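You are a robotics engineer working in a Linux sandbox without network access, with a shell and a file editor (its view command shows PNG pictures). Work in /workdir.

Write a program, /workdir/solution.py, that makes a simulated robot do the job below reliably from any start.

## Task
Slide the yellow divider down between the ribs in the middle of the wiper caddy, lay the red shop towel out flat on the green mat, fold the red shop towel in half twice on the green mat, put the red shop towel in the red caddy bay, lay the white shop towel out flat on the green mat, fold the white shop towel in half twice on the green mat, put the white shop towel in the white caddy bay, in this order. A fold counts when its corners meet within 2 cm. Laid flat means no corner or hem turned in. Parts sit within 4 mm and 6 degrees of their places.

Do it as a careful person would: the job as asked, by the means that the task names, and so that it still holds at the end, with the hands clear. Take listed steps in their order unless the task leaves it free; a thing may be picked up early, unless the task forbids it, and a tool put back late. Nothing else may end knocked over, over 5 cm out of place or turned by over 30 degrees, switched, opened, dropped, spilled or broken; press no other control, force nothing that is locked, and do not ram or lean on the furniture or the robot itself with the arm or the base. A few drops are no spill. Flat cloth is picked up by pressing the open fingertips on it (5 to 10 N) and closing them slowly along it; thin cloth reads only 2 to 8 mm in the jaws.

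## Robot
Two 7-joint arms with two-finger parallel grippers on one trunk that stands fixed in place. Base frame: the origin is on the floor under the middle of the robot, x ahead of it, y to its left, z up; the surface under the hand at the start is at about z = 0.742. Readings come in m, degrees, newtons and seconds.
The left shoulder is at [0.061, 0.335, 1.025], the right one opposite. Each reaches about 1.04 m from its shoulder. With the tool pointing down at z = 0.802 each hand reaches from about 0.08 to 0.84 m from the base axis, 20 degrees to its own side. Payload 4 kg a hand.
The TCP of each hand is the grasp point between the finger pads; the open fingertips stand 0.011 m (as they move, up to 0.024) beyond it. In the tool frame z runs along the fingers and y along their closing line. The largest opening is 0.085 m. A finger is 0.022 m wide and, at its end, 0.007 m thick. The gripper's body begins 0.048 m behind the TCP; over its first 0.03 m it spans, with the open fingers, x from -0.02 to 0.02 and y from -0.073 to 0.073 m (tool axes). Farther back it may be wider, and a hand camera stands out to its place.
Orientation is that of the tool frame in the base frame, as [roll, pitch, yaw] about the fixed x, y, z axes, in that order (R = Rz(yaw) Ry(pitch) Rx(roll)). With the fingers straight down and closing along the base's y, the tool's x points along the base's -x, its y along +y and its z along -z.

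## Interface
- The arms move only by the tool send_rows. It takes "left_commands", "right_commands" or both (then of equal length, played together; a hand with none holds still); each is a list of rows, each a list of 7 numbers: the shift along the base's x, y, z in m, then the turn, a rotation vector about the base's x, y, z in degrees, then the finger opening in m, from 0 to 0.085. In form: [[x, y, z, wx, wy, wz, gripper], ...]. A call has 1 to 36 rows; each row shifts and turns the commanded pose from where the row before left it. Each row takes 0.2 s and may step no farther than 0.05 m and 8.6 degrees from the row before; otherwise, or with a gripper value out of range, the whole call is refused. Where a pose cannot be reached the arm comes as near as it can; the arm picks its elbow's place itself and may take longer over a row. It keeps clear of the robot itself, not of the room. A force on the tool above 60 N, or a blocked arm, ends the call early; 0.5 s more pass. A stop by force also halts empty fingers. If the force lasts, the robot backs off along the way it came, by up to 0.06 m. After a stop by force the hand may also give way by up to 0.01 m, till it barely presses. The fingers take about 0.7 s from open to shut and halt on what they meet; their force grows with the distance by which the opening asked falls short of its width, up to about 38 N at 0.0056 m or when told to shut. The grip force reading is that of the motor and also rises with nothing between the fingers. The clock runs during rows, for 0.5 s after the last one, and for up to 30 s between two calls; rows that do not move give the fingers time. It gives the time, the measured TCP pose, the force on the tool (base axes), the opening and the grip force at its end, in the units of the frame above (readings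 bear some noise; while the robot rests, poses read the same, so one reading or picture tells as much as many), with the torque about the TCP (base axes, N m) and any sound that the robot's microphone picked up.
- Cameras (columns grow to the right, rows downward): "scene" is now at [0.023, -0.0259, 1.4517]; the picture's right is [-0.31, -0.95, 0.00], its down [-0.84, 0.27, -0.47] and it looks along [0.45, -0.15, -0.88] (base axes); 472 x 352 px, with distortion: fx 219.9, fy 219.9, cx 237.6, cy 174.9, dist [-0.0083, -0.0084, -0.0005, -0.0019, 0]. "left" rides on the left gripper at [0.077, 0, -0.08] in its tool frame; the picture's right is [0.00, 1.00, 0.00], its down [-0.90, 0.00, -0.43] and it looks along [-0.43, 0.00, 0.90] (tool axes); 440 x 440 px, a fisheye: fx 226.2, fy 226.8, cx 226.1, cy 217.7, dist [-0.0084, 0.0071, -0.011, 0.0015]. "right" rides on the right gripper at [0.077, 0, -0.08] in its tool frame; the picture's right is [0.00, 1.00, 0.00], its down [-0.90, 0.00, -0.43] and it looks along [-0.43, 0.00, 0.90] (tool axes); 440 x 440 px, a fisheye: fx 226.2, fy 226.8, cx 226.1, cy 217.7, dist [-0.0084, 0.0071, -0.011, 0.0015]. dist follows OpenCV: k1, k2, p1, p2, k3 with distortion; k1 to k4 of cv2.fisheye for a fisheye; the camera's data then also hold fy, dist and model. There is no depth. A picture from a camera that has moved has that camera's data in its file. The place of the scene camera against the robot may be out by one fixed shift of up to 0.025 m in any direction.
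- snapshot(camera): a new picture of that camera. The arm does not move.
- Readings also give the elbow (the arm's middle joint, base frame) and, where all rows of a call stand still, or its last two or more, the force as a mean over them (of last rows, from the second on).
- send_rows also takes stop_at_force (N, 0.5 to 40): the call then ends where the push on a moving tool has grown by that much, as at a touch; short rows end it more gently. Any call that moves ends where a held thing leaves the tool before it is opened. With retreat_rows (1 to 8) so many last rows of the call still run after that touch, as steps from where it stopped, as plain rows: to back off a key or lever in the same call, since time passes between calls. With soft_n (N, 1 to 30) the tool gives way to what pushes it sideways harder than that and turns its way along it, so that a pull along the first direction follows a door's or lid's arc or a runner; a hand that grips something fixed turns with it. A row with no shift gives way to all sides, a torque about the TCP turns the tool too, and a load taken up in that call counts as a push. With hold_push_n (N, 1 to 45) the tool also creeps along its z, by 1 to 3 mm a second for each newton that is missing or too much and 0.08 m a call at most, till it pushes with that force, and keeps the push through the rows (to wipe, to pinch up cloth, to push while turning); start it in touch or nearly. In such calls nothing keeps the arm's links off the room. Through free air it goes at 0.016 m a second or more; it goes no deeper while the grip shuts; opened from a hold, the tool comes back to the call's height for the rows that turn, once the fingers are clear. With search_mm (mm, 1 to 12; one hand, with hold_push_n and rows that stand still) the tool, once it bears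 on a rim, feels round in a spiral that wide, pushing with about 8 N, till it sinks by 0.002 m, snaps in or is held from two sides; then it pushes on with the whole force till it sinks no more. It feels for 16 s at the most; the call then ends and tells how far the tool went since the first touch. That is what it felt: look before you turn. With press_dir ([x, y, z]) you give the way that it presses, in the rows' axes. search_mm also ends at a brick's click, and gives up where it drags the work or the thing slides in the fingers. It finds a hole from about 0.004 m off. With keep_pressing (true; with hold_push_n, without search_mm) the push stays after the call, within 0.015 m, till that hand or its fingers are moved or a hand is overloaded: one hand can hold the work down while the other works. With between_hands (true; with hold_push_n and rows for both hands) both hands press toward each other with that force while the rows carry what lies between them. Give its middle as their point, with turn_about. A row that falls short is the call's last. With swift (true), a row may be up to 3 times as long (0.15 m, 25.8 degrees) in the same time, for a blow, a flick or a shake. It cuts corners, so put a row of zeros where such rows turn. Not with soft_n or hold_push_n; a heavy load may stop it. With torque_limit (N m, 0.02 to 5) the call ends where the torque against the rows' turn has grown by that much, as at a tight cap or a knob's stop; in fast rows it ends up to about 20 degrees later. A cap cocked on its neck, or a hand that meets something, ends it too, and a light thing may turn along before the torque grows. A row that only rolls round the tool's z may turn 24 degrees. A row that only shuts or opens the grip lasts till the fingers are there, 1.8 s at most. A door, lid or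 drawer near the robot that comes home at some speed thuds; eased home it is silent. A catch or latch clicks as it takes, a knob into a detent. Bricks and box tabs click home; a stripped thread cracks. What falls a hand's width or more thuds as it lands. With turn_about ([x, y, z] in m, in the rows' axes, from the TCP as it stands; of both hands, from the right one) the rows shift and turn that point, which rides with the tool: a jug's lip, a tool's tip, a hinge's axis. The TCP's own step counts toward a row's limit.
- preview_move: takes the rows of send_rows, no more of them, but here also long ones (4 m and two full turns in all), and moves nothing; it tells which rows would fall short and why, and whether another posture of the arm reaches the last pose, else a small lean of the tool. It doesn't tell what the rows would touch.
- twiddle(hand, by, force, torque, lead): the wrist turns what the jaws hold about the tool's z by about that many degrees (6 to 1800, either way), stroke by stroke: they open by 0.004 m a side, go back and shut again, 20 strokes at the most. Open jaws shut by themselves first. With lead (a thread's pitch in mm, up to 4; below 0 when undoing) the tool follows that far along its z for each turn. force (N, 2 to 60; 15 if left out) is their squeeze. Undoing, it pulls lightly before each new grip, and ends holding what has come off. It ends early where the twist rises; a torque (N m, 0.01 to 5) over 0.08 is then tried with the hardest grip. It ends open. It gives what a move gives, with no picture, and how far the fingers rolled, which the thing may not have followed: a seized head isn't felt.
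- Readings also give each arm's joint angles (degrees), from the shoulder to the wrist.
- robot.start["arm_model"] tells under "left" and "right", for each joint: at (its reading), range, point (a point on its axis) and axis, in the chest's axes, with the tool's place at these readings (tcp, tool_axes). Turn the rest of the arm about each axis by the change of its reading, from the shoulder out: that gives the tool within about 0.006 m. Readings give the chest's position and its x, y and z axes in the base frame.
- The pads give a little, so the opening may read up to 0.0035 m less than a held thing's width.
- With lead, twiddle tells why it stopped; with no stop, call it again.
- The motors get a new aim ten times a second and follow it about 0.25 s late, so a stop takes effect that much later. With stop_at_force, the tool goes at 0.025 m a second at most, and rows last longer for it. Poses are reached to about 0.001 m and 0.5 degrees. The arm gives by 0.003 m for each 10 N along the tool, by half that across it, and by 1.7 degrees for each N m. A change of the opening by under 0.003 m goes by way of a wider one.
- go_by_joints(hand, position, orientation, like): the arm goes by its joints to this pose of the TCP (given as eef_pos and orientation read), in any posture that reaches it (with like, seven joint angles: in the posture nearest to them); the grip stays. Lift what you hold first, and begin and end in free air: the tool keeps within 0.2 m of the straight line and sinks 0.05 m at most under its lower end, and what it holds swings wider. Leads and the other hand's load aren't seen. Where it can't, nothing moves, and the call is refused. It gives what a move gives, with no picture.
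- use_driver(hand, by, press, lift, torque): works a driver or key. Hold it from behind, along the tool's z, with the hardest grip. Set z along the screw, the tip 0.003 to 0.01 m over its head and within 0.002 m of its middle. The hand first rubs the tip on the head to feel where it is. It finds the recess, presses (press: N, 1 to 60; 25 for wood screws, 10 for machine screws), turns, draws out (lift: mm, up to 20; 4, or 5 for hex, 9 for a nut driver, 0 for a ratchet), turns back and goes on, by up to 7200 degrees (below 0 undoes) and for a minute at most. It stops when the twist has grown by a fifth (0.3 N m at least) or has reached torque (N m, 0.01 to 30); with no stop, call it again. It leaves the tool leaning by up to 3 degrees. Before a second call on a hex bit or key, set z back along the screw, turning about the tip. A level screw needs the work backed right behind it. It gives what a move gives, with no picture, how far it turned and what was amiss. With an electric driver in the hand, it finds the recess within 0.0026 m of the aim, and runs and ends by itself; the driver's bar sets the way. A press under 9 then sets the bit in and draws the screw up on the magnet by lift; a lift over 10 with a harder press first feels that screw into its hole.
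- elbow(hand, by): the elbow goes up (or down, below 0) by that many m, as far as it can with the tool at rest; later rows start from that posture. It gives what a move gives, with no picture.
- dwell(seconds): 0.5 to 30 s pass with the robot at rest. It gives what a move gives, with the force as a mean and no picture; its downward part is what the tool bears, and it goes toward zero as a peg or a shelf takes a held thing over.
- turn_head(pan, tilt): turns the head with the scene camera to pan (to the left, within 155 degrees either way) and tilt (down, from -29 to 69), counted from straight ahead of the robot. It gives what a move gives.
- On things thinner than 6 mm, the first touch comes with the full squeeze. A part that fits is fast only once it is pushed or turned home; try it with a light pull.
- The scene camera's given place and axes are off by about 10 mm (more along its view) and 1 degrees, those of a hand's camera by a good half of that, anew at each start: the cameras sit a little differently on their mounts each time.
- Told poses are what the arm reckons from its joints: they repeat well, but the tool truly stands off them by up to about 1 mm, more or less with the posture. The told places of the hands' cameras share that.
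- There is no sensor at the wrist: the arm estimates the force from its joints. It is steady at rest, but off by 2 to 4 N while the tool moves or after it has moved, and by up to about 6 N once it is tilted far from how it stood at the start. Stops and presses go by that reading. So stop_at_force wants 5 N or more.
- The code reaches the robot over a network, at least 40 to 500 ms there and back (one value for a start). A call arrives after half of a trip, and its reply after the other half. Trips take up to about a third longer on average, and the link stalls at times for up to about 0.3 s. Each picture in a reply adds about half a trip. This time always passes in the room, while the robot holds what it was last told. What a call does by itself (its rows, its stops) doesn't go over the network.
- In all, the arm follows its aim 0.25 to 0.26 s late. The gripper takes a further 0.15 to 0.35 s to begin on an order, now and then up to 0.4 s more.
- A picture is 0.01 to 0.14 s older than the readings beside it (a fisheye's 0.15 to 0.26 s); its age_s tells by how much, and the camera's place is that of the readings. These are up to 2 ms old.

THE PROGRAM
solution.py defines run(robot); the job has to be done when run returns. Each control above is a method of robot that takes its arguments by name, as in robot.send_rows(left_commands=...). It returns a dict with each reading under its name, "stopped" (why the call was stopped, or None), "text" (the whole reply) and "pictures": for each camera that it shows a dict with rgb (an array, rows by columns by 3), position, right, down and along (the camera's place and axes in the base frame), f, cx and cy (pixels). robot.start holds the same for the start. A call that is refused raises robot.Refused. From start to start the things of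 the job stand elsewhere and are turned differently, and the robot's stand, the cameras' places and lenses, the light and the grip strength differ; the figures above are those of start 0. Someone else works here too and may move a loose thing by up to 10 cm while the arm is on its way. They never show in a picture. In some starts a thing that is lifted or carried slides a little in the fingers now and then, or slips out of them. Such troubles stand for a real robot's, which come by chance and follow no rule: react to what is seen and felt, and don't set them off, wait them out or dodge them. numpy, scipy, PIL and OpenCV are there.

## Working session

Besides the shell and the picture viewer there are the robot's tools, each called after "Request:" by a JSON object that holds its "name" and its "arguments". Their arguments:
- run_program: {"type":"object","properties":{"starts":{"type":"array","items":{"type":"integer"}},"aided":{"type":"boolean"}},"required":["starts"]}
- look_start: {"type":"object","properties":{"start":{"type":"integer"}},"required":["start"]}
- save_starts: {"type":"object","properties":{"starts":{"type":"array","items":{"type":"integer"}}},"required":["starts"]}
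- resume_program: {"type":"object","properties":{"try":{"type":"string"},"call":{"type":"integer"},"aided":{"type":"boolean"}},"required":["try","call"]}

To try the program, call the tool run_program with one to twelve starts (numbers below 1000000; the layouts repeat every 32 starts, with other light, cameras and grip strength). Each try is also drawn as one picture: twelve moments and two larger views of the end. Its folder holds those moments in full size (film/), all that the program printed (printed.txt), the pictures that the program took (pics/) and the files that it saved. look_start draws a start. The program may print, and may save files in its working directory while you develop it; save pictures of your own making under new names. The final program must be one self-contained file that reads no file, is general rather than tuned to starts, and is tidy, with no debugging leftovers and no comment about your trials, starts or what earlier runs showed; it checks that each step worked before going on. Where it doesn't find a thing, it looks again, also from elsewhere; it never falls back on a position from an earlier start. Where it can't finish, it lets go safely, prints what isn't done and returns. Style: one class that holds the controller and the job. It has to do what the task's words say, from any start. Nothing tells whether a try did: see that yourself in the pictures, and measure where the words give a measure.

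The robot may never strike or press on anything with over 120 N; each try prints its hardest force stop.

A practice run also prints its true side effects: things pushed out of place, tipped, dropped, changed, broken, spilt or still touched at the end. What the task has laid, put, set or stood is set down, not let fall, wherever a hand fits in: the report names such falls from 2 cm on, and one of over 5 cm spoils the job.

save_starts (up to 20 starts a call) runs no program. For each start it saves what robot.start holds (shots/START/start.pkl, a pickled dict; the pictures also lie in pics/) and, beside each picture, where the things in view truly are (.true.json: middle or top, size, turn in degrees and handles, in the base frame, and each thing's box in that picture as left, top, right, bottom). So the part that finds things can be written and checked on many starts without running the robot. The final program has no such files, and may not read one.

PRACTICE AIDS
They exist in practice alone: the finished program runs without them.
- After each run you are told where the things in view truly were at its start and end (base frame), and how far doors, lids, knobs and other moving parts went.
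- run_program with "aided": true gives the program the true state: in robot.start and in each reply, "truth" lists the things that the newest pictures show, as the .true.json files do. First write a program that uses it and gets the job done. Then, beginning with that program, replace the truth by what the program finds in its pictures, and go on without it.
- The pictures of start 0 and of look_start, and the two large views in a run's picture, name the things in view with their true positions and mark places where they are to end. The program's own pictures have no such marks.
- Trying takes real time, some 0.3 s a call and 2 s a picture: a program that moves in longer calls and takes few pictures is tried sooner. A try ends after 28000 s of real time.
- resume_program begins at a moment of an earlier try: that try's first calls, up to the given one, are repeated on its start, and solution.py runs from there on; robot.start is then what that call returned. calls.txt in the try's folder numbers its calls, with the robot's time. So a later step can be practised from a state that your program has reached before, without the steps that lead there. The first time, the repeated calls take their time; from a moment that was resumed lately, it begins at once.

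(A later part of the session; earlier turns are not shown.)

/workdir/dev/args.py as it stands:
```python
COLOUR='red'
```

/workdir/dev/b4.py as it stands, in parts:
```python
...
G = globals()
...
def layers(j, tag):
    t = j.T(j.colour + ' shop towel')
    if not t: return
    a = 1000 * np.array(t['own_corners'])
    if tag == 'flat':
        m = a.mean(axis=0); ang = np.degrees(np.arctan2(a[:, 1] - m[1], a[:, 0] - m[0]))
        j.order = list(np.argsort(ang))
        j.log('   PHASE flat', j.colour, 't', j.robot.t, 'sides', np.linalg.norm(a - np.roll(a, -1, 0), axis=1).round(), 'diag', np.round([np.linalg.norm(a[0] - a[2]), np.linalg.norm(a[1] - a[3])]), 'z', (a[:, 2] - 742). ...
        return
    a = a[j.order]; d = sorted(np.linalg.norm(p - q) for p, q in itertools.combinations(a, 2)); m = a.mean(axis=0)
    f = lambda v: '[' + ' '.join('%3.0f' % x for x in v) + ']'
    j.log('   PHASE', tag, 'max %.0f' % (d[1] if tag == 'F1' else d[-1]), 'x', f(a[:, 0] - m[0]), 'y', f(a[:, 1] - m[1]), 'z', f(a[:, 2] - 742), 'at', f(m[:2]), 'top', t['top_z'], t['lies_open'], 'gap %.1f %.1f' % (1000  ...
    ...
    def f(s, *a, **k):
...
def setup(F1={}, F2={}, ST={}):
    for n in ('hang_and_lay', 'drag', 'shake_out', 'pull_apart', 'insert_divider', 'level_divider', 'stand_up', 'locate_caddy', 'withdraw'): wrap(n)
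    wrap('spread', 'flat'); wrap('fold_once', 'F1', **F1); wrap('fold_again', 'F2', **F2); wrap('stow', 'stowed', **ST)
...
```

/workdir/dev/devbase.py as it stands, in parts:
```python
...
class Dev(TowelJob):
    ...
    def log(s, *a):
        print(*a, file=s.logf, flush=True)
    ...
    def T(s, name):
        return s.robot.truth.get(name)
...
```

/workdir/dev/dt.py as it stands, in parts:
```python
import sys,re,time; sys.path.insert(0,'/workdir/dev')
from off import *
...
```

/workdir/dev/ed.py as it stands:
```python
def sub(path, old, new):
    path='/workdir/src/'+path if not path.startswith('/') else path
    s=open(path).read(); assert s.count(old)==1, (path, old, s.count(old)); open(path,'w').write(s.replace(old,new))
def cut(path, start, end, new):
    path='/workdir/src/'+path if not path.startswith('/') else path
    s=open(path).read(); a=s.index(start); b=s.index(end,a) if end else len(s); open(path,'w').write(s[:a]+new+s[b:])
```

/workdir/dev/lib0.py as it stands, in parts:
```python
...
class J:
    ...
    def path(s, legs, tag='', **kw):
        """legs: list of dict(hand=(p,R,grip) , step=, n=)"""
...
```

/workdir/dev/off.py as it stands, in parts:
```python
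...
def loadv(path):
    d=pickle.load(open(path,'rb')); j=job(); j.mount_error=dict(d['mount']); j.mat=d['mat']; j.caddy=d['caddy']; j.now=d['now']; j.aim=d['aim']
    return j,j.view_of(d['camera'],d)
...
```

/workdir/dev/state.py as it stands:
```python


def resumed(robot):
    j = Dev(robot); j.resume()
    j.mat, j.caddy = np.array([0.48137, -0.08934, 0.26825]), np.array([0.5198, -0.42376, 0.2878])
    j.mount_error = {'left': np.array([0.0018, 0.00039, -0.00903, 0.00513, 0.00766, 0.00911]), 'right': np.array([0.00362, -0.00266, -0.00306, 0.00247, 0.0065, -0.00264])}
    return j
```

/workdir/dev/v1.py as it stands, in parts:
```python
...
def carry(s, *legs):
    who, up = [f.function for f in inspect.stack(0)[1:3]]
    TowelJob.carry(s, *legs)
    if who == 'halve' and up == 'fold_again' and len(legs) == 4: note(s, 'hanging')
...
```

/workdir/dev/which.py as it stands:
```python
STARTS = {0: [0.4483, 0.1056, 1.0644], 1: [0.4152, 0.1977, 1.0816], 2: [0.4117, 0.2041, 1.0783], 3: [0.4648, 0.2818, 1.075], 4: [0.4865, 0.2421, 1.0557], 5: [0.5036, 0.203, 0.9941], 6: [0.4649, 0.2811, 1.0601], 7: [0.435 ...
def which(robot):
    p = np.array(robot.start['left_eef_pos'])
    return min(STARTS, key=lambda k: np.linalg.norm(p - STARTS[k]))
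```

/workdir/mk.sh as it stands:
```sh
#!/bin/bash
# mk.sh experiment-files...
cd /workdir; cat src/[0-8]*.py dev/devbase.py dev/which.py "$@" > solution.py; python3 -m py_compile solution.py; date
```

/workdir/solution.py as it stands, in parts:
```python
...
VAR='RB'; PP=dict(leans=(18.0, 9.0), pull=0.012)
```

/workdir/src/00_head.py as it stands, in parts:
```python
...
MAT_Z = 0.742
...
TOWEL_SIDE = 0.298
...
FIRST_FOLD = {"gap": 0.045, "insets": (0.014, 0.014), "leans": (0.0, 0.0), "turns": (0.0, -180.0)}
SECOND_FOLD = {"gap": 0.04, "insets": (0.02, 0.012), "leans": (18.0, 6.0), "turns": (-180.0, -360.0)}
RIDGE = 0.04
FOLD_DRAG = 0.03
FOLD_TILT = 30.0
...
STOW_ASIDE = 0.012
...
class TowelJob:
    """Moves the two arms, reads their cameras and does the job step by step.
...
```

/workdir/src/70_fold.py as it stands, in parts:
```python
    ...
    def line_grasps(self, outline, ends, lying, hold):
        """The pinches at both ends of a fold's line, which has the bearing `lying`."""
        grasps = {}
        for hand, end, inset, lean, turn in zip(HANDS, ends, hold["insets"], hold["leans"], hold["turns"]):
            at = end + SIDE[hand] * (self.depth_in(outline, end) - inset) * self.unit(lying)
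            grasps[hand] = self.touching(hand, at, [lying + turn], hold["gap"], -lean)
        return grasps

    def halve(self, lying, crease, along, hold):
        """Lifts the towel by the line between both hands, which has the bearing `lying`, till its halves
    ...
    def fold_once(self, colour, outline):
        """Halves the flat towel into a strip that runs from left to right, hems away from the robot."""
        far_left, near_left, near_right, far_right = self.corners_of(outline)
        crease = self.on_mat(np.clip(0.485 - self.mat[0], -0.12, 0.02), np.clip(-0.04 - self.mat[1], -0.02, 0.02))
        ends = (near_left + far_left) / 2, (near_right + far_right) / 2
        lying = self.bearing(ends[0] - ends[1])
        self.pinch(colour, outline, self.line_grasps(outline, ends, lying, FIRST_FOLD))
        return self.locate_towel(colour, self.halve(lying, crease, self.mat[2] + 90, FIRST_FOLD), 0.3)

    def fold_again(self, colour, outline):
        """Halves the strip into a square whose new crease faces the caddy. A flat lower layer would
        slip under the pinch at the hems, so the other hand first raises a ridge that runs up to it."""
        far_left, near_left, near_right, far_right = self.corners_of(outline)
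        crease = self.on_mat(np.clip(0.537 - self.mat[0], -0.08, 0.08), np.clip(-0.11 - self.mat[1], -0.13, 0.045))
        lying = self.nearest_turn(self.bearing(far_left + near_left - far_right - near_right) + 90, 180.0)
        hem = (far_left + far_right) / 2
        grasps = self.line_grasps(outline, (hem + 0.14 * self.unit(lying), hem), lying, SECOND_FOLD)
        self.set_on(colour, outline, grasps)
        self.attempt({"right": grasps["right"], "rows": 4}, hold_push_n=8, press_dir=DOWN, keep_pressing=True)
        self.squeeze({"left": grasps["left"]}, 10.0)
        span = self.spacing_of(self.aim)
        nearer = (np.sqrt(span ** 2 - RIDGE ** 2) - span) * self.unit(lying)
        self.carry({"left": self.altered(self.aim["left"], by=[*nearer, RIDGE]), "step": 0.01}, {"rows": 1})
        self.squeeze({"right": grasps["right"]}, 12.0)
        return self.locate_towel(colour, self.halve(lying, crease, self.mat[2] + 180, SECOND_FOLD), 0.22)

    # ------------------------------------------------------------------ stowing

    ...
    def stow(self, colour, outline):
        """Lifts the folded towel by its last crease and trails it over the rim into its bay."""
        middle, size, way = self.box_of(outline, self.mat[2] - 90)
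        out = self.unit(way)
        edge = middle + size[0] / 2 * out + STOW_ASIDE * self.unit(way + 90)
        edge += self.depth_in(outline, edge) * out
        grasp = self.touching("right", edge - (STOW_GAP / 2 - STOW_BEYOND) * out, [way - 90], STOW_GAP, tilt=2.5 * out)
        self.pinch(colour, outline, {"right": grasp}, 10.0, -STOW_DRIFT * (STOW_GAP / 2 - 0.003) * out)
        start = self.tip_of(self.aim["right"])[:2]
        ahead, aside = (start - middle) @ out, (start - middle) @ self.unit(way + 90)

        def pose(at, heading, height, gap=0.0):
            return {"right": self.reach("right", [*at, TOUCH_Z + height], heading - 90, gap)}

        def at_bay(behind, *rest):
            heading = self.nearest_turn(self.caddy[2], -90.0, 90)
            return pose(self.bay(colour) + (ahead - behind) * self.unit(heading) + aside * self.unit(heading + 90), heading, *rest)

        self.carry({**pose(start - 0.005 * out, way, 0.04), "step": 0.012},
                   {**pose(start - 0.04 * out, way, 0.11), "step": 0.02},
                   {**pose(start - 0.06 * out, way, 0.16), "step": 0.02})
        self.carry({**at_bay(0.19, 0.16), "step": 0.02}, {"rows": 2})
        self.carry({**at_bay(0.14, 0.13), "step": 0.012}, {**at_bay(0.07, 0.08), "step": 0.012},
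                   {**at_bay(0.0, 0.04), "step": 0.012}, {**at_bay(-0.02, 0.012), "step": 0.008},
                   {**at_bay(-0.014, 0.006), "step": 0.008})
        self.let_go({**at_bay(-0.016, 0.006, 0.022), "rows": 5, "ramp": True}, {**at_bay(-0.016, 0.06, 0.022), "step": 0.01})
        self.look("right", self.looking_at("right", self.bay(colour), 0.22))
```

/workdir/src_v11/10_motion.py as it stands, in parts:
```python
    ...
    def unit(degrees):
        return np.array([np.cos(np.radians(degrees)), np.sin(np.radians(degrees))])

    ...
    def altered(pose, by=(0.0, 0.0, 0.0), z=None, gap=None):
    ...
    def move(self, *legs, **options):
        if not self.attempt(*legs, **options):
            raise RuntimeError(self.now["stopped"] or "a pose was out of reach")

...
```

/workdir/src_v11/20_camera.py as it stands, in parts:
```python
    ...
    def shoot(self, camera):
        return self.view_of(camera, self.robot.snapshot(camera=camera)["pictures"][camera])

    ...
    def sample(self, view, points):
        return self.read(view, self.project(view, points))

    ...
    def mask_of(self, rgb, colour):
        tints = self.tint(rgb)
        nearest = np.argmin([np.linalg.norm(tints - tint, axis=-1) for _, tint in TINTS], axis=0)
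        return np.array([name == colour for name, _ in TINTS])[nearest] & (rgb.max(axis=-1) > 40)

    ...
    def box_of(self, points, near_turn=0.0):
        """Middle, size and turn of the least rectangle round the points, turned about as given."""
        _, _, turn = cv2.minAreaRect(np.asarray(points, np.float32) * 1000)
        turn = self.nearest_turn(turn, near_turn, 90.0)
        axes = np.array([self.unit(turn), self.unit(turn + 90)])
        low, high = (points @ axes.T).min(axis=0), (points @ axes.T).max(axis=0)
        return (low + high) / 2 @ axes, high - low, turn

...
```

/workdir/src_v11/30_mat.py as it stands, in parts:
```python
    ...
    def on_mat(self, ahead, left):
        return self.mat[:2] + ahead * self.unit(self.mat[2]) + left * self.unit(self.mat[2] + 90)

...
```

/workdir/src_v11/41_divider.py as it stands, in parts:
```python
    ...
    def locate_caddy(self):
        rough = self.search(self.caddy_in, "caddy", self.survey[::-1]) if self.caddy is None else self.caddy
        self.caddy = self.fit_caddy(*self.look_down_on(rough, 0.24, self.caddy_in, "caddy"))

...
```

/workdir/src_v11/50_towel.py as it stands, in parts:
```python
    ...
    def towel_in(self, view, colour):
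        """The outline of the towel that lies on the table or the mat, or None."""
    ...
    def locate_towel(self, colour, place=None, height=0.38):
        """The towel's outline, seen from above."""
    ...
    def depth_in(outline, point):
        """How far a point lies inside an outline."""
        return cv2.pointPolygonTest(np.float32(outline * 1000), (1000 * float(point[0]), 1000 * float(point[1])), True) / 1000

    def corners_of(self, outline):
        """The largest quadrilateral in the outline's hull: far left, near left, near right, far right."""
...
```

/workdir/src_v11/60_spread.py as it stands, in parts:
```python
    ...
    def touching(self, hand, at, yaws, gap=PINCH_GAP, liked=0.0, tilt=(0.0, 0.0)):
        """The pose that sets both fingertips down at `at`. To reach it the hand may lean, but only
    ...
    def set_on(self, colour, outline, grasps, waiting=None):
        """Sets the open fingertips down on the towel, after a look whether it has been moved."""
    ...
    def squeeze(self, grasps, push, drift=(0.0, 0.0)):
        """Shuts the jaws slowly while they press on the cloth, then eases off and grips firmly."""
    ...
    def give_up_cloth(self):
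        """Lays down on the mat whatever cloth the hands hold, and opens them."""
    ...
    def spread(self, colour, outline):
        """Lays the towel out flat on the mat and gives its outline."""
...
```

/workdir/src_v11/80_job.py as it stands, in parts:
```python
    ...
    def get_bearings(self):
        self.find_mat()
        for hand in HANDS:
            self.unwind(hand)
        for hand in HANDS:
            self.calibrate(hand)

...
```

```bash
cd /workdir && cp -r src src_v12 && cat > /tmp/e.py <<'E'
import sys; sys.path.insert(0,'/workdir/dev')
from ed import *
cut('70_fold.py', '    def fold_again', '    # ------------------------------------------------------------------ stowing', '''    def hem_marks(self, colour, hem, lying):
        """Seen from the right hand: how far the strip reaches to either side of `hem`, the place of
        its hems' middle, and how far the hems have gone back from there along `lying`."""
        view = self.shoot("right")

        def covered(sideways, deep):
            points = hem + sideways[:, None, None] * self.unit(lying + 90) + deep[:, None] * self.unit(lying)
            rgb, _ = self.sample(view, np.dstack([points, np.full(points.shape[:2], MAT_Z + 0.002)]))
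            return self.mask_of(rgb, colour).mean()

        ends = [0.1 + 0.07 * covered(side * np.linspace(0.1, 0.17, 140), np.linspace(0.03, 0.045, 6)) for side in (1, -1)]
        return np.array([*ends, 0.035 - 0.045 * covered(np.array([-0.04, -0.035, 0.035, 0.04]), np.linspace(-0.01, 0.035, 90))])

    def fold_again(self, colour, outline):
        """Halves the strip into a square whose new crease faces the caddy. A flat lower layer would
        slip under the pinch at the hems, so a pull at the old crease first makes both layers buckle there."""
        far_left, near_left, near_right, far_right = self.corners_of(outline)
        crease = self.on_mat(np.clip(0.537 - self.mat[0], -0.08, 0.08), np.clip(-0.11 - self.mat[1], -0.13, 0.045))
        middle, _, lying = self.box_of(outline, 180.0)
        inward = self.unit(lying)
        hem = middle - self.depth_in(outline, middle) * inward
        hem -= self.depth_in(outline, hem) * inward
        grasps = self.line_grasps(outline, (hem + 0.14 * inward, hem), lying, SECOND_FOLD)
        self.set_on(colour, outline, {"left": grasps["left"]}, {"right": self.altered(grasps["right"], by=[0.0, 0.0, 0.05], gap=HEM_GAP)})
        self.squeeze(["left"], 10.0)
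        before = self.hem_marks(colour, hem, lying)
        for step in ([*(0.009 * inward), 0.006], 0.005 * inward, 0.005 * inward, 0.005 * inward):
            self.carry({"left": self.altered(self.aim["left"], by=step), "step": 0.005}, {"rows": 1})
            marks = self.hem_marks(colour, hem, lying)
            drawn = before[:2] - marks[:2]
            if drawn.sum() > DRAWN_IN:
                break
        hem += (marks[2] + HEM_INSET) * inward + (drawn[1] - drawn[0]) / 2 * self.unit(lying + 90)
        grasp = self.touching("right", hem, [lying - 360], HEM_GAP, -SECOND_FOLD["leans"][1])
        self.move({"right": self.altered(grasp, by=[0.0, 0.0, 0.03])}, {"right": self.altered(grasp, by=[0.0, 0.0, 0.012])},
                  {"right": grasp, "step": 0.006})
        self.squeeze(["right"], HEM_PUSH)
        return self.locate_towel(colour, self.halve(lying, crease, self.mat[2] + 180, SECOND_FOLD), 0.22)

''')
sub('70_fold.py','''        far_left, near_left, near_right, far_right = self.corners_of(outline)
        crease = self.on_mat(np.clip(0.537''','''        crease = self.on_mat(np.clip(0.537''')
sub('70_fold.py','''        ends = (near_left + far_left) / 2, (near_right + far_right) / 2
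''','''        share = 0.5 + FIRST_SHIFT / TOWEL_SIDE
        ends = near_left + share * (far_left - near_left), near_right + share * (far_right - near_right)
''')
sub('00_head.py','''SECOND_FOLD = {"gap": 0.04, "insets": (0.02, 0.012), "leans": (18.0, 6.0), "turns": (-180.0, -360.0)}
RIDGE = 0.04
''','''SECOND_FOLD = {"gap": 0.043, "insets": (0.016, 0.01), "leans": (18.0, 6.0), "turns": (-180.0, -360.0)}
FIRST_SHIFT = 0.004
DRAWN_IN = 0.012
HEM_GAP = 0.06
HEM_INSET = 0.014
HEM_PUSH = 8.0
STOW_TILT = 1.5
STOW_PUSH = 14.0
''')
sub('70_fold.py','tilt=2.5 * out','tilt=STOW_TILT * out')
sub('70_fold.py','{"right": grasp}, 10.0,','{"right": grasp}, STOW_PUSH,')
E
python3 /tmp/e.py; cat dev/off.py; cat dev/mock.py | head -60
```

```text
"""Offline access to the job class."""
import glob, pickle, sys, numpy as np, cv2
np.set_printoptions(precision=4, suppress=True, linewidth=200)
ns={}
exec(compile(''.join(open(f).read() for f in sorted(glob.glob('/workdir/src/[0-8]*.py'))),'src','exec'),ns)
globals().update({k:v for k,v in ns.items() if not k.startswith('__')})
class R: pass
def job(start=0):
    r=R(); r.start=pickle.load(open(f'/workdir/shots/{start}/start.pkl','rb')); return TowelJob(r)
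def loadv(path):
    d=pickle.load(open(path,'rb')); j=job(); j.mount_error=dict(d['mount']); j.mat=d['mat']; j.caddy=d['caddy']; j.now=d['now']; j.aim=d['aim']
    return j,j.view_of(d['camera'],d)
def sheet(ims,cols,size=None,out='/workdir/pics/m.png',labels=None):
    ims=[np.clip(i,0,255).astype(np.uint8) for i in ims]
    if size: ims=[cv2.resize(i,(size,int(size*i.shape[0]/i.shape[1])),interpolation=cv2.INTER_AREA if i.shape[1]>size else cv2.INTER_CUBIC) for i in ims]
    h=max(i.shape[0] for i in ims); w=max(i.shape[1] for i in ims)
    W=np.zeros((h*((len(ims)+cols-1)//cols),w*cols,3),np.uint8)
    for k,i in enumerate(ims):
        i=np.ascontiguousarray(i)
        if labels: cv2.putText(i,str(labels[k]),(2,12),0,0.42,(255,255,0),1,cv2.LINE_AA)
        W[h*(k//cols):h*(k//cols)+i.shape[0],w*(k%cols):w*(k%cols)+i.shape[1]]=i
    cv2.imwrite(out,W[:,:,::-1])
"""Smoke test: python3 dev/mock.py view.pkl  (plays solution.py against a robot that follows its rows and always shows that picture)"""
import sys, pickle, os, copy, numpy as np
from scipy.spatial.transform import Rotation as R
v = pickle.load(open(sys.argv[1], 'rb'))
class Mock:
    class Refused(Exception): pass
    def __init__(s):
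        s.now = copy.deepcopy(v['now']); s.now.update(text='', stopped=None, truth=list(v['truth'].values())); s.start = s.reply()
    def reply(s, **k): return dict(copy.deepcopy(s.now), **k)
    def send_rows(s, **k):
        for h in ('left', 'right'):
            rows = k.get(h + '_commands', [])
            assert len(rows) <= 36
            for r in rows:
                assert np.linalg.norm(r[:3]) <= 0.05 and np.linalg.norm(r[3:6]) <= 8.6 and 0 <= r[6] <= 0.085, r
                s.now[h + '_eef_pos'] = list(np.add(s.now[h + '_eef_pos'], r[:3]))
                s.now[h + '_orientation'] = list((R.from_rotvec(r[3:6], degrees=True) * R.from_euler('xyz', s.now[h + '_orientation'], degrees=True)).as_euler('xyz', degrees=True))
                s.now[h + '_finger_gap'] = max(r[6], 0.003); s.now[h + '_grasp_force'] = 30.0 if r[6] < 0.004 else 0.0
        s.now['t'] += 0.5 + 0.2 * max(len(k.get(h + '_commands', [])) for h in ('left', 'right'))
        return s.reply()
    def snapshot(s, camera): return s.reply(pictures={camera: {k: v[k] for k in ('rgb', 'position', 'right', 'down', 'along', 'f', 'fy', 'cx', 'cy', 'dist', 'model')}})
    def dwell(s, **k): return s.reply()
    def go_by_joints(s, hand, position, orientation, like):
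        s.now[hand + '_eef_pos'], s.now[hand + '_orientation'] = position, orientation
        return s.reply()
ns = {}; src = open('/workdir/solution.py').read(); os.makedirs('/tmp/mock', exist_ok=True); os.chdir('/tmp/mock')
exec(compile(src, 'solution.py', 'exec'), ns)
m = Mock(); ns['run'](m); print('mock time', round(m.now['t'] - v['now']['t']))
if os.path.exists('log.txt'): os.system("grep -A12 Traceback log.txt | cut -c1-160; grep -c PHASE log.txt; rm -f *")
```

```bash
cd /workdir && cat > /tmp/t.py <<'E'
import sys; sys.path.insert(0,'/workdir/dev')
from off import *
j,v=loadv(glob.glob('/workdir/runs/085_start1/v0014*')[0]); o=j.towel_in(v,'red')
middle,size,lying=j.box_of(o,180.0); inward=j.unit(lying); hem=middle-j.depth_in(o,middle)*inward; hem-=j.depth_in(o,hem)*inward
print(middle,size,lying,hem)
for n in (20,22):
    j,v=loadv(glob.glob(f'/workdir/runs/085_start1/v00{n}*')[0]); j.shoot=lambda c:v
    print(j.hem_marks('red',hem,lying))
E
python3 /tmp/t.py
cat > dev/b7.py <<'E'

LIMIT = 230
def note(s, tag, cam='right'):
    s.shoot(cam); layers(s, tag)
def carry(s, *legs):
    who, up = [f.function for f in inspect.stack(0)[1:3]]
    second = who == 'halve' and up == 'fold_again'
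    if second and len(legs) == 4: note(s, 'pinched')
    if who == 'stow' and len(legs) == 3: note(s, 'taken')
    TowelJob.carry(s, *legs)
    if who == 'stow': note(s, {3: 'lifted', 2: 'hung'}.get(len(legs), 'in'))
    if second and len(legs) == 4: note(s, 'hanging')
Dev.carry = carry
Dev.squeeze = TowelJob.squeeze
def hem_marks(s, *a):
    r = TowelJob.hem_marks(s, *a); layers(s, 'marks%s' % (1000 * r).round().astype(int)); return r
Dev.hem_marks = hem_marks
setup()
def run(robot):
    j = Dev(robot); k = BATCH.index(which(robot)) if which(robot) in BATCH else 0; colour = j.colour = 'red'
    picked = {name: v[(k // every) % len(v)] for name, (every, v) in VARY.items()}; G.update(picked); j.log('   VAR', picked)
    try:
        j.get_bearings(); j.locate_caddy()
        o = j.spread(colour, j.locate_towel(colour))
        for step in (j.fold_once, j.fold_again):
            for _ in range(2):
                try:
                    o = step(colour, o); break
                except RuntimeError:
                    j.give_up_cloth(); o = j.locate_towel(colour, o.mean(axis=0))
        a = np.array(j.T(colour + ' shop towel')['own_corners'])
        if max(np.linalg.norm(p - q) for p, q in itertools.combinations(a, 2)) < 0.06: j.stow(colour, o)
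    except Exception:
        j.log(traceback.format_exc())
E
cat > dev/var.py <<'E'
BATCH = [0,1,2,3,6,7,9,14,15,18,21,23]
VARY = dict(DRAWN_IN=(1, [0.01, 0.018]), HEM_PUSH=(2, [6.0, 10.0]), HEM_GAP=(4, [0.06, 0.07, 0.052]), STOW_ASIDE=(3, [0.012, 0.028]))
E
./mk.sh dev/b4.py dev/b7.py dev/var.py; grep -h "PHASE flat red" runs/083_*/log.txt | cut -c1-30; for d in runs/083_*; do echo $d $(grep -h "DO " $d/log.txt | awk '{printf "%s@%d ", substr($2,1,5), $4}' | cut -c1-200); done
```

```text
[ 0.5421 -0.0757] [0.16   0.3093] 179.3058090209961 [ 0.6218 -0.0767]
[0.138  0.1501 0.005 ]
[0.1293 0.1436 0.0163]
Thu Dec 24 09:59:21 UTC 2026
   PHASE flat red t 204.2 side
   PHASE flat red t 198.9 side
   PHASE flat red t 190.4 side
   PHASE flat red t 179.2 side
   PHASE flat red t 214.6 side
   PHASE flat red t 286.9 side
   PHASE flat red t 237.6 side
   PHASE flat red t 321.3 side
   PHASE flat red t 342.9 side
   PHASE flat red t 254.4 side
   PHASE flat red t 233.5 side
runs/083_start0 inser@36 locat@36 sprea@84 drag@84 hang_@112 hang_@160 fold_@204 fold_@243 locat@301 stow@305 sprea@340 drag@340 hang_@364 fold_@400 fold_@434 locat@495 withd@498 sprea@508 hang_@508 withd@508
runs/083_start1 inser@33 locat@33 sprea@77 drag@77 hang_@105 hang_@151 pull_@185 fold_@198 fold_@232 fold_@263 fold_@292 locat@332 stow@335 sprea@369 drag@369 hang_@394 hang_@432 pull_@473 fold_@487 fold_@523 locat@5
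runs/083_start14 inser@43 locat@43 sprea@85 drag@85 hang_@113 hang_@154 fold_@190 fold_@222 locat@274 stow@277 sprea@310 drag@310 drag@329 hang_@351 hang_@391 hang_@427 hang_@465 hang_@500 withd@500
runs/083_start15 inser@35 locat@35 sprea@77 drag@77 hang_@100 hang_@144 fold_@179 fold_@213 locat@268 stow@271 sprea@307 drag@307 hang_@334 hang_@370 pull_@404 fold_@419 fold_@453 fold_@484 locat@544 stow@549 withd@58
runs/083_start18 inser@39 locat@39 sprea@84 drag@84 hang_@114 hang_@158 pull_@198 fold_@214 fold_@247 fold_@306 locat@364 stow@367 sprea@405 drag@405 hang_@434 hang_@481 withd@481
runs/083_start2 inser@31 locat@31 withd@59 inser@65 locat@65 sprea@139 drag@139 hang_@167 hang_@209 hang_@247 fold_@286 fold_@318 fold_@371 locat@445 stow@448 sprea@483 drag@483 withd@483
runs/083_start21 inser@39 locat@39 sprea@131 drag@131 hang_@156 hang_@202 fold_@237 fold_@274 fold_@322 locat@383 stow@386 sprea@426 drag@426 hang_@460 hang_@506 withd@506
runs/083_start23 inser@37 locat@37 level@62 level@80 level@98 sprea@133 drag@133 hang_@162 hang_@202 hang_@237 hang_@279 fold_@321 fold_@357 locat@412 stow@416 sprea@457 drag@457 hang_@490 withd@490
runs/083_start3 inser@43 locat@43 sprea@134 drag@134 hang_@164 hang_@208 hang_@246 hang_@290 pull_@327 fold_@342 fold_@378 fold_@402 locat@449 stow@453 sprea@492 drag@492 withd@492
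runs/083_start6 inser@53 locat@53 level@102 sprea@139 drag@139 hang_@170 hang_@212 fold_@254 fold_@292 locat@354 stow@357 sprea@397 drag@397 hang_@429 hang_@472 withd@472
runs/083_start8 inser@35 locat@35 sprea@122 drag@122 hang_@147 hang_@191 hang_@233 hang_@273 hang_@313 hang_@354 hang_@394 hang_@431 hang_@472 withd@472
runs/083_start9 inser@39 locat@39 level@69 sprea@105 drag@105 hang_@130 hang_@175 pull_@217 fold_@233 fold_@271 locat@330 stow@334 sprea@374 drag@374 hang_@405 hang_@450 fold_@489 fold_@530 locat@594 withd@598 sprea@
```

```bash
cd /workdir && sed -i 's/^LIMIT = 230/LIMIT = 190/' dev/b7.py && cat > dev/e73.py <<'E'

def run(robot):
    j = resumed(robot); j.colour = colour = COLOUR
    try:
        o = j.towel_in(j.shoot('right'), colour); layers(j, 'flat')
        o = j.fold_again(colour, j.fold_once(colour, o))
        a = np.array(j.T(colour + ' shop towel')['own_corners'])
        if max(np.linalg.norm(p - q) for p, q in itertools.combinations(a, 2)) < 0.04 or MOCK: j.stow(colour, o)
    except Exception:
        j.log(traceback.format_exc())
E
echo "MOCK=True" > /tmp/m.py; ./mk.sh dev/state.py dev/b4.py dev/b7.py dev/e73.py dev/args.py /tmp/m.py; python3 dev/mock.py runs/070_start1/v0078*; ./mk.sh dev/b4.py dev/b7.py dev/var.py
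```

```text
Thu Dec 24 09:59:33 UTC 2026
15
mock time 98
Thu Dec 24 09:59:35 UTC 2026
```

Request:
{"name": "run_program", "arguments": {"starts": [0,1,2,3,6,7,9,14,15,18,21,23], "aided": true}}

```text
start 0: the program ran to its end; ended at 301 s after 115 calls; force stops 0; side effects: none; picture: runs/086_start0/film.png
truly, at the start (base frame, m): yellow divider middle [0.709, -0.208, 0.774], turned -84.0 degrees; red shop towel middle [0.43, 0.181, 0.754], its own corners [[0.352, 0.239, 0.746], [0.381, 0.156, 0.766], [0.532, 0.128, 0.741], [0.481, 0.27, 0.741]], 28% lying open; green mat top [0.483, -0.14, 0.742], turned -90.0 degrees; red caddy bay top [0.62, -0.475, 0.744], turned -90.0 degrees; white shop towel middle [0.657, 0.178, 0.751], its own corners [[0.567, 0.087, 0.741], [0.718, 0.078, 0.741], [0.767, 0.245, 0.741], [0.629, 0.257, 0.759]], 33% lying open; white caddy bay top [0.42, -0.475, 0.744], turned -90.0 degrees; wiper caddy middle [0.52, -0.475, 0.762], turned -90.0 degrees; divider rest middle [0.709, -0.208, 0.751], turned -84.0 degrees
truly, at the end (base frame, m): yellow divider middle [0.709, -0.208, 0.774], turned -84.0 degrees; red shop towel middle [0.539, -0.054, 0.747], its own corners [[0.604, 0.043, 0.743], [0.638, -0.009, 0.743], [0.603, -0.025, 0.743], [0.611, 0.009, 0.745]], 31% lying open; green mat top [0.483, -0.14, 0.742], turned -90.0 degrees; red caddy bay top [0.62, -0.475, 0.744], turned -90.0 degrees; white shop towel middle [0.656, 0.176, 0.751], its own corners [[0.579, 0.065, 0.741], [0.718, 0.078, 0.741], [0.767, 0.245, 0.741], [0.629, 0.256, 0.76]], 35% lying open; white caddy bay top [0.42, -0.475, 0.744], turned -90.0 degrees; divider rest middle [0.709, -0.208, 0.751], turned -84.0 degrees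; wiper caddy middle [0.52, -0.475, 0.762], turned -90.0 degrees

start 1: the program ran to its end; ended at 263 s after 116 calls; force stops 0; side effects: none; picture: runs/086_start1/film.png
truly, at the start (base frame, m): yellow divider middle [0.764, -0.128, 0.774], turned -91.0 degrees; red shop towel middle [0.404, 0.232, 0.754], its own corners [[0.333, 0.3, 0.747], [0.352, 0.215, 0.766], [0.497, 0.167, 0.741], [0.465, 0.313, 0.741]], 27% lying open; green mat top [0.483, -0.09, 0.742], turned -90.0 degrees; red caddy bay top [0.62, -0.425, 0.744], turned -90.0 degrees; white shop towel middle [0.653, 0.291, 0.751], its own corners [[0.562, 0.201, 0.741], [0.713, 0.191, 0.741], [0.751, 0.347, 0.741], [0.627, 0.369, 0.76]], 33% lying open; white caddy bay top [0.42, -0.425, 0.744], turned -90.0 degrees; wiper caddy middle [0.52, -0.425, 0.762], turned -90.0 degrees; divider rest middle [0.764, -0.128, 0.751], turned -91.0 degrees
truly, at the end (base frame, m): yellow divider middle [0.764, -0.128, 0.774], turned -91.0 degrees; red shop towel middle [0.624, -0.44, 0.749], its own corners [[0.697, -0.343, 0.745], [0.691, -0.379, 0.745], [0.694, -0.388, 0.745], [0.677, -0.361, 0.746]], 27% lying open; green mat top [0.483, -0.09, 0.742], turned -90.0 degrees; red caddy bay top [0.62, -0.425, 0.744], turned -90.0 degrees; white shop towel middle [0.653, 0.291, 0.751], its own corners [[0.562, 0.201, 0.741], [0.713, 0.191, 0.741], [0.751, 0.347, 0.741], [0.627, 0.369, 0.76]], 33% lying open; white caddy bay top [0.42, -0.425, 0.744], turned -90.0 degrees; wiper caddy middle [0.52, -0.425, 0.762], turned -90.0 degrees; divider rest middle [0.764, -0.128, 0.751], turned -91.0 degrees

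start 2: the program ran to its end; ended at 225 s after 95 calls; force stops 0; side effects: none; picture: runs/086_start2/film.png
truly, at the start (base frame, m): yellow divider middle [0.848, -0.038, 0.774], turned -89.0 degrees; red shop towel middle [0.525, 0.362, 0.754], its own corners [[0.45, 0.425, 0.747], [0.475, 0.34, 0.766], [0.622, 0.301, 0.741], [0.58, 0.447, 0.741]], 27% lying open; green mat top [0.583, -0.04, 0.742], turned -90.0 degrees; red caddy bay top [0.72, -0.375, 0.744], turned -90.0 degrees; white shop towel middle [0.758, 0.326, 0.751], its own corners [[0.697, 0.214, 0.742], [0.844, 0.247, 0.741], [0.828, 0.402, 0.74], [0.708, 0.394, 0.759]], 33% lying open; white caddy bay top [0.52, -0.375, 0.744], turned -90.0 degrees; wiper caddy middle [0.62, -0.375, 0.762], turned -90.0 degrees
truly, at the end (base frame, m): yellow divider middle [0.848, -0.038, 0.774], turned -89.0 degrees; red shop towel middle [0.525, -0.046, 0.748], its own corners [[0.529, 0.067, 0.743], [0.545, 0.059, 0.743], [0.601, 0.008, 0.743], [0.619, -0.008, 0.743]], 32% lying open; green mat top [0.583, -0.04, 0.742], turned -90.0 degrees; red caddy bay top [0.72, -0.375, 0.744], turned -90.0 degrees; white shop towel middle [0.757, 0.324, 0.751], its own corners [[0.703, 0.204, 0.741], [0.844, 0.247, 0.741], [0.828, 0.402, 0.74], [0.698, 0.39, 0.761]], 34% lying open; white caddy bay top [0.52, -0.375, 0.744], turned -90.0 degrees; wiper caddy middle [0.62, -0.375, 0.762], turned -90.0 degrees; divider rest middle [0.848, -0.038, 0.751], turned -89.0 degrees

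start 3: the program ran to its end; ended at 277 s after 100 calls; force stops 0; side effects: none; picture: runs/086_start3/film.png
truly, at the start (base frame, m): yellow divider middle [0.84, -0.081, 0.774], turned -69.0 degrees; red shop towel middle [0.538, 0.328, 0.754], its own corners [[0.468, 0.396, 0.746], [0.486, 0.31, 0.767], [0.632, 0.263, 0.741], [0.599, 0.41, 0.741]], 27% lying open; green mat top [0.583, -0.04, 0.742], turned -90.0 degrees; red caddy bay top [0.72, -0.375, 0.744], turned -90.0 degrees; white shop towel middle [0.779, 0.315, 0.751], its own corners [[0.72, 0.202, 0.741], [0.866, 0.238, 0.741], [0.857, 0.402, 0.741], [0.728, 0.383, 0.76]], 33% lying open; white caddy bay top [0.52, -0.375, 0.744], turned -90.0 degrees; wiper caddy middle [0.62, -0.375, 0.762], turned -90.0 degrees
truly, at the end (base frame, m): yellow divider middle [0.84, -0.081, 0.774], turned -69.0 degrees; red shop towel middle [0.499, -0.04, 0.75], its own corners [[0.497, 0.045, 0.743], [0.448, 0.007, 0.743], [0.622, -0.007, 0.748], [0.555, 0.036, 0.743]], 33% lying open; green mat top [0.583, -0.04, 0.742], turned -90.0 degrees; red caddy bay top [0.72, -0.375, 0.744], turned -90.0 degrees; white shop towel middle [0.779, 0.315, 0.751], its own corners [[0.72, 0.202, 0.741], [0.866, 0.238, 0.741], [0.857, 0.402, 0.741], [0.728, 0.383, 0.76]], 33% lying open; white caddy bay top [0.52, -0.375, 0.744], turned -90.0 degrees; wiper caddy middle [0.62, -0.375, 0.762], turned -90.0 degrees; divider rest middle [0.84, -0.081, 0.751], turned -69.0 degrees

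start 6: the program ran to its end; ended at 276 s after 94 calls; force stops 0; side effects: none; picture: runs/086_start6/film.png
truly, at the start (base frame, m): yellow divider middle [0.821, -0.046, 0.774], turned -90.0 degrees; red shop towel middle [0.474, 0.388, 0.754], its own corners [[0.406, 0.459, 0.746], [0.421, 0.371, 0.767], [0.564, 0.318, 0.741], [0.539, 0.466, 0.741]], 28% lying open; green mat top [0.582, 0.01, 0.742], turned -90.0 degrees; red caddy bay top [0.72, -0.325, 0.744], turned -90.0 degrees; white shop towel middle [0.75, 0.337, 0.751], its own corners [[0.651, 0.256, 0.742], [0.799, 0.232, 0.741], [0.852, 0.384, 0.741], [0.729, 0.419, 0.759]], 33% lying open; white caddy bay top [0.52, -0.325, 0.744], turned -90.0 degrees
truly, at the end (base frame, m): yellow divider middle [0.821, -0.046, 0.774], turned -90.0 degrees; red shop towel middle [0.504, -0.049, 0.75], its own corners [[0.497, 0.08, 0.743], [0.447, 0.007, 0.743], [0.591, 0.003, 0.75], [0.608, -0.008, 0.743]], 34% lying open; green mat top [0.582, 0.01, 0.742], turned -90.0 degrees; red caddy bay top [0.72, -0.325, 0.744], turned -90.0 degrees; white shop towel middle [0.75, 0.337, 0.751], its own corners [[0.651, 0.256, 0.742], [0.799, 0.232, 0.741], [0.852, 0.384, 0.741], [0.729, 0.419, 0.759]], 33% lying open; white caddy bay top [0.52, -0.325, 0.744], turned -90.0 degrees; wiper caddy middle [0.62, -0.325, 0.762], turned -90.0 degrees; divider rest middle [0.821, -0.046, 0.751], turned -90.0 degrees

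start 7: the program ran to its end; ended at 370 s after 129 calls; force stops 0; side effects: none; picture: runs/086_start7/film.png
truly, at the start (base frame, m): yellow divider middle [0.864, -0.214, 0.774], turned -97.0 degrees; red shop towel middle [0.503, 0.275, 0.754], its own corners [[0.449, 0.359, 0.749], [0.448, 0.271, 0.767], [0.577, 0.189, 0.741], [0.581, 0.339, 0.741]], 27% lying open; green mat top [0.583, -0.09, 0.742], turned -90.0 degrees; red caddy bay top [0.72, -0.425, 0.744], turned -90.0 degrees; white shop towel middle [0.78, 0.276, 0.751], its own corners [[0.687, 0.188, 0.741], [0.837, 0.175, 0.741], [0.879, 0.331, 0.741], [0.754, 0.355, 0.759]], 33% lying open; white caddy bay top [0.52, -0.425, 0.744], turned -90.0 degrees; wiper caddy middle [0.62, -0.425, 0.762], turned -90.0 degrees
truly, at the end (base frame, m): yellow divider middle [0.864, -0.214, 0.774], turned -97.0 degrees; red shop towel middle [0.513, -0.128, 0.761], its own corners [[0.593, -0.103, 0.751], [0.582, -0.115, 0.743], [0.542, -0.054, 0.755], [0.58, -0.105, 0.748]], 18% lying open; green mat top [0.583, -0.09, 0.742], turned -90.0 degrees; red caddy bay top [0.72, -0.425, 0.744], turned -90.0 degrees; white shop towel middle [0.78, 0.276, 0.751], its own corners [[0.687, 0.188, 0.741], [0.837, 0.175, 0.741], [0.879, 0.331, 0.741], [0.754, 0.355, 0.759]], 33% lying open; white caddy bay top [0.52, -0.425, 0.744], turned -90.0 degrees; wiper caddy middle [0.62, -0.425, 0.762], turned -90.0 degrees; divider rest middle [0.864, -0.214, 0.751], turned -97.0 degrees

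start 9: the program ran to its end; ended at 279 s after 102 calls; force stops 0; side effects: none; picture: runs/086_start9/film.png
truly, at the start (base frame, m): yellow divider middle [0.777, -0.09, 0.774], turned -87.0 degrees; red shop towel middle [0.486, 0.334, 0.754], its own corners [[0.401, 0.383, 0.747], [0.44, 0.304, 0.767], [0.593, 0.293, 0.741], [0.527, 0.427, 0.741]], 27% lying open; green mat top [0.533, -0.04, 0.742], turned -90.0 degrees; red caddy bay top [0.67, -0.375, 0.744], turned -90.0 degrees; white shop towel middle [0.725, 0.263, 0.751], its own corners [[0.642, 0.167, 0.741], [0.793, 0.169, 0.741], [0.83, 0.339, 0.741], [0.692, 0.339, 0.76]], 33% lying open; white caddy bay top [0.47, -0.375, 0.744], turned -90.0 degrees; wiper caddy middle [0.57, -0.375, 0.762], turned -90.0 degrees
truly, at the end (base frame, m): yellow divider middle [0.777, -0.09, 0.774], turned -87.0 degrees; red shop towel middle [0.5, -0.039, 0.749], its own corners [[0.477, 0.056, 0.743], [0.4, 0.052, 0.743], [0.627, -0.014, 0.743], [0.631, -0.009, 0.744]], 40% lying open; green mat top [0.533, -0.04, 0.742], turned -90.0 degrees; red caddy bay top [0.67, -0.375, 0.744], turned -90.0 degrees; white shop towel middle [0.724, 0.262, 0.751], its own corners [[0.645, 0.161, 0.741], [0.793, 0.169, 0.741], [0.83, 0.339, 0.741], [0.692, 0.339, 0.76]], 34% lying open; white caddy bay top [0.47, -0.375, 0.744], turned -90.0 degrees; divider rest middle [0.777, -0.09, 0.751], turned -87.0 degrees; wiper caddy middle [0.57, -0.375, 0.762], turned -90.0 degrees

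start 14: the program ran to its end; ended at 272 s after 113 calls; force stops 0; side effects: none; picture: runs/086_start14/film.png
truly, at the start (base frame, m): yellow divider middle [0.775, 0.025, 0.774], turned -104.0 degrees; red shop towel middle [0.444, 0.368, 0.754], its own corners [[0.36, 0.42, 0.747], [0.397, 0.34, 0.767], [0.549, 0.323, 0.741], [0.487, 0.46, 0.741]], 27% lying open; green mat top [0.533, 0.01, 0.742], turned -90.0 degrees; red caddy bay top [0.67, -0.325, 0.744], turned -90.0 degrees; white shop towel middle [0.734, 0.416, 0.751], its own corners [[0.71, 0.291, 0.741], [0.84, 0.365, 0.741], [0.785, 0.519, 0.741], [0.665, 0.467, 0.76]], 34% lying open; white caddy bay top [0.47, -0.325, 0.744], turned -90.0 degrees; wiper caddy middle [0.57, -0.325, 0.762], turned -90.0 degrees
truly, at the end (base frame, m): yellow divider middle [0.775, 0.025, 0.774], turned -104.0 degrees; red shop towel middle [0.671, -0.337, 0.748], its own corners [[0.742, -0.251, 0.748], [0.743, -0.261, 0.746], [0.737, -0.267, 0.745], [0.735, -0.271, 0.749]], 27% lying open; green mat top [0.533, 0.01, 0.742], turned -90.0 degrees; red caddy bay top [0.67, -0.325, 0.744], turned -90.0 degrees; white shop towel middle [0.734, 0.416, 0.751], its own corners [[0.71, 0.291, 0.741], [0.84, 0.365, 0.741], [0.785, 0.519, 0.741], [0.665, 0.467, 0.76]], 34% lying open; white caddy bay top [0.47, -0.325, 0.744], turned -90.0 degrees; wiper caddy middle [0.57, -0.325, 0.762], turned -90.0 degrees

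start 15: the program ran to its end; ended at 231 s after 93 calls; force stops 0; side effects: none; picture: runs/086_start15/film.png
truly, at the start (base frame, m): yellow divider middle [0.788, -0.224, 0.774], turned -115.0 degrees; red shop towel middle [0.486, 0.179, 0.754], its own corners [[0.413, 0.244, 0.747], [0.435, 0.159, 0.767], [0.582, 0.117, 0.741], [0.544, 0.263, 0.741]], 27% lying open; green mat top [0.533, -0.14, 0.742], turned -90.0 degrees; red caddy bay top [0.67, -0.475, 0.744], turned -90.0 degrees; white shop towel middle [0.759, 0.221, 0.751], its own corners [[0.714, 0.101, 0.742], [0.855, 0.154, 0.741], [0.826, 0.315, 0.741], [0.701, 0.283, 0.76]], 34% lying open; white caddy bay top [0.47, -0.475, 0.744], turned -90.0 degrees; wiper caddy middle [0.57, -0.475, 0.762], turned -90.0 degrees; divider rest middle [0.788, -0.224, 0.751], turned -115.0 degrees
truly, at the end (base frame, m): yellow divider middle [0.788, -0.224, 0.774], turned -115.0 degrees; red shop towel middle [0.528, -0.071, 0.75], its own corners [[0.594, 0.041, 0.743], [0.568, -0.015, 0.743], [0.567, -0.019, 0.743], [0.595, 0.023, 0.746]], 29% lying open; green mat top [0.533, -0.14, 0.742], turned -90.0 degrees; red caddy bay top [0.67, -0.475, 0.744], turned -90.0 degrees; white shop towel middle [0.759, 0.221, 0.751], its own corners [[0.714, 0.101, 0.742], [0.855, 0.154, 0.741], [0.826, 0.315, 0.741], [0.701, 0.283, 0.76]], 34% lying open; white caddy bay top [0.47, -0.475, 0.744], turned -90.0 degrees; divider rest middle [0.788, -0.224, 0.751], turned -115.0 degrees; wiper caddy middle [0.57, -0.475, 0.762], turned -90.0 degrees

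start 18: the program ran to its end; ended at 255 s after 99 calls; force stops 0; side effects: none; picture: runs/086_start18/film.png
truly, at the start (base frame, m): yellow divider middle [0.799, -0.27, 0.774], turned -96.0 degrees; red shop towel middle [0.477, 0.166, 0.754], its own corners [[0.423, 0.249, 0.747], [0.422, 0.16, 0.767], [0.553, 0.081, 0.741], [0.555, 0.232, 0.741]], 27% lying open; green mat top [0.533, -0.19, 0.742], turned -90.0 degrees; red caddy bay top [0.67, -0.525, 0.744], turned -90.0 degrees; white shop towel middle [0.716, 0.172, 0.751], its own corners [[0.666, 0.054, 0.742], [0.808, 0.1, 0.741], [0.796, 0.272, 0.741], [0.66, 0.238, 0.759]], 33% lying open; white caddy bay top [0.47, -0.525, 0.744], turned -90.0 degrees; wiper caddy middle [0.57, -0.525, 0.762], turned -90.0 degrees
truly, at the end (base frame, m): yellow divider middle [0.799, -0.27, 0.774], turned -96.0 degrees; red shop towel middle [0.493, -0.067, 0.75], its own corners [[0.514, 0.024, 0.741], [0.367, 0.028, 0.746], [0.621, -0.04, 0.744], [0.611, -0.024, 0.747]], 42% lying open; green mat top [0.533, -0.19, 0.742], turned -90.0 degrees; red caddy bay top [0.67, -0.525, 0.744], turned -90.0 degrees; white shop towel middle [0.716, 0.172, 0.751], its own corners [[0.666, 0.054, 0.742], [0.808, 0.1, 0.741], [0.796, 0.272, 0.741], [0.66, 0.238, 0.759]], 33% lying open; white caddy bay top [0.47, -0.525, 0.744], turned -90.0 degrees; divider rest middle [0.799, -0.27, 0.751], turned -96.0 degrees; wiper caddy middle [0.57, -0.525, 0.762], turned -90.0 degrees

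start 21: the program ran to its end; ended at 297 s after 110 calls; force stops 0; side effects: none; picture: runs/086_start21/film.png
truly, at the start (base frame, m): yellow divider middle [0.859, -0.176, 0.774], turned -70.0 degrees; red shop towel middle [0.545, 0.285, 0.754], its own corners [[0.467, 0.346, 0.747], [0.496, 0.262, 0.766], [0.645, 0.229, 0.741], [0.597, 0.372, 0.741]], 27% lying open; green mat top [0.583, -0.09, 0.742], turned -90.0 degrees; red caddy bay top [0.72, -0.425, 0.744], turned -90.0 degrees; white shop towel middle [0.793, 0.301, 0.751], its own corners [[0.719, 0.197, 0.741], [0.869, 0.212, 0.741], [0.881, 0.373, 0.741], [0.754, 0.377, 0.758]], 33% lying open; white caddy bay top [0.52, -0.425, 0.744], turned -90.0 degrees; wiper caddy middle [0.62, -0.425, 0.762], turned -90.0 degrees
truly, at the end (base frame, m): yellow divider middle [0.859, -0.176, 0.774], turned -70.0 degrees; red shop towel middle [0.727, -0.432, 0.749], its own corners [[0.807, -0.365, 0.746], [0.8, -0.366, 0.745], [0.801, -0.37, 0.745], [0.796, -0.364, 0.753]], 25% lying open; green mat top [0.583, -0.09, 0.742], turned -90.0 degrees; red caddy bay top [0.72, -0.425, 0.744], turned -90.0 degrees; white shop towel middle [0.793, 0.301, 0.751], its own corners [[0.719, 0.197, 0.741], [0.869, 0.212, 0.741], [0.881, 0.373, 0.741], [0.754, 0.377, 0.758]], 33% lying open; white caddy bay top [0.52, -0.425, 0.744], turned -90.0 degrees; wiper caddy middle [0.62, -0.425, 0.762], turned -90.0 degrees; divider rest middle [0.859, -0.176, 0.751], turned -70.0 degrees

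start 23: the program ran to its end; ended at 256 s after 96 calls; force stops 0; side effects: none; picture: runs/086_start23/film.png
truly, at the start (base frame, m): yellow divider middle [0.757, -0.262, 0.774], turned -88.0 degrees; red shop towel middle [0.445, 0.104, 0.754], its own corners [[0.377, 0.175, 0.748], [0.392, 0.089, 0.767], [0.535, 0.034, 0.741], [0.509, 0.183, 0.741]], 27% lying open; green mat top [0.483, -0.19, 0.742], turned -90.0 degrees; red caddy bay top [0.62, -0.525, 0.744], turned -90.0 degrees; white shop towel middle [0.675, 0.201, 0.751], its own corners [[0.592, 0.104, 0.741], [0.742, 0.106, 0.741], [0.775, 0.268, 0.741], [0.641, 0.278, 0.76]], 33% lying open; white caddy bay top [0.42, -0.525, 0.744], turned -90.0 degrees; wiper caddy middle [0.52, -0.525, 0.762], turned -90.0 degrees; divider rest middle [0.757, -0.262, 0.751], turned -88.0 degrees
truly, at the end (base frame, m): yellow divider middle [0.757, -0.262, 0.774], turned -88.0 degrees; red shop towel middle [0.5, -0.08, 0.749], its own corners [[0.493, 0.047, 0.741], [0.438, 0.022, 0.741], [0.592, -0.032, 0.743], [0.577, -0.01, 0.744]], 35% lying open; green mat top [0.483, -0.19, 0.742], turned -90.0 degrees; red caddy bay top [0.62, -0.525, 0.744], turned -90.0 degrees; white shop towel middle [0.675, 0.201, 0.751], its own corners [[0.605, 0.089, 0.741], [0.742, 0.106, 0.741], [0.775, 0.268, 0.741], [0.641, 0.278, 0.76]], 34% lying open; white caddy bay top [0.42, -0.525, 0.744], turned -90.0 degrees; divider rest middle [0.757, -0.262, 0.751], turned -88.0 degrees; wiper caddy middle [0.52, -0.525, 0.762], turned -90.0 degrees
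```

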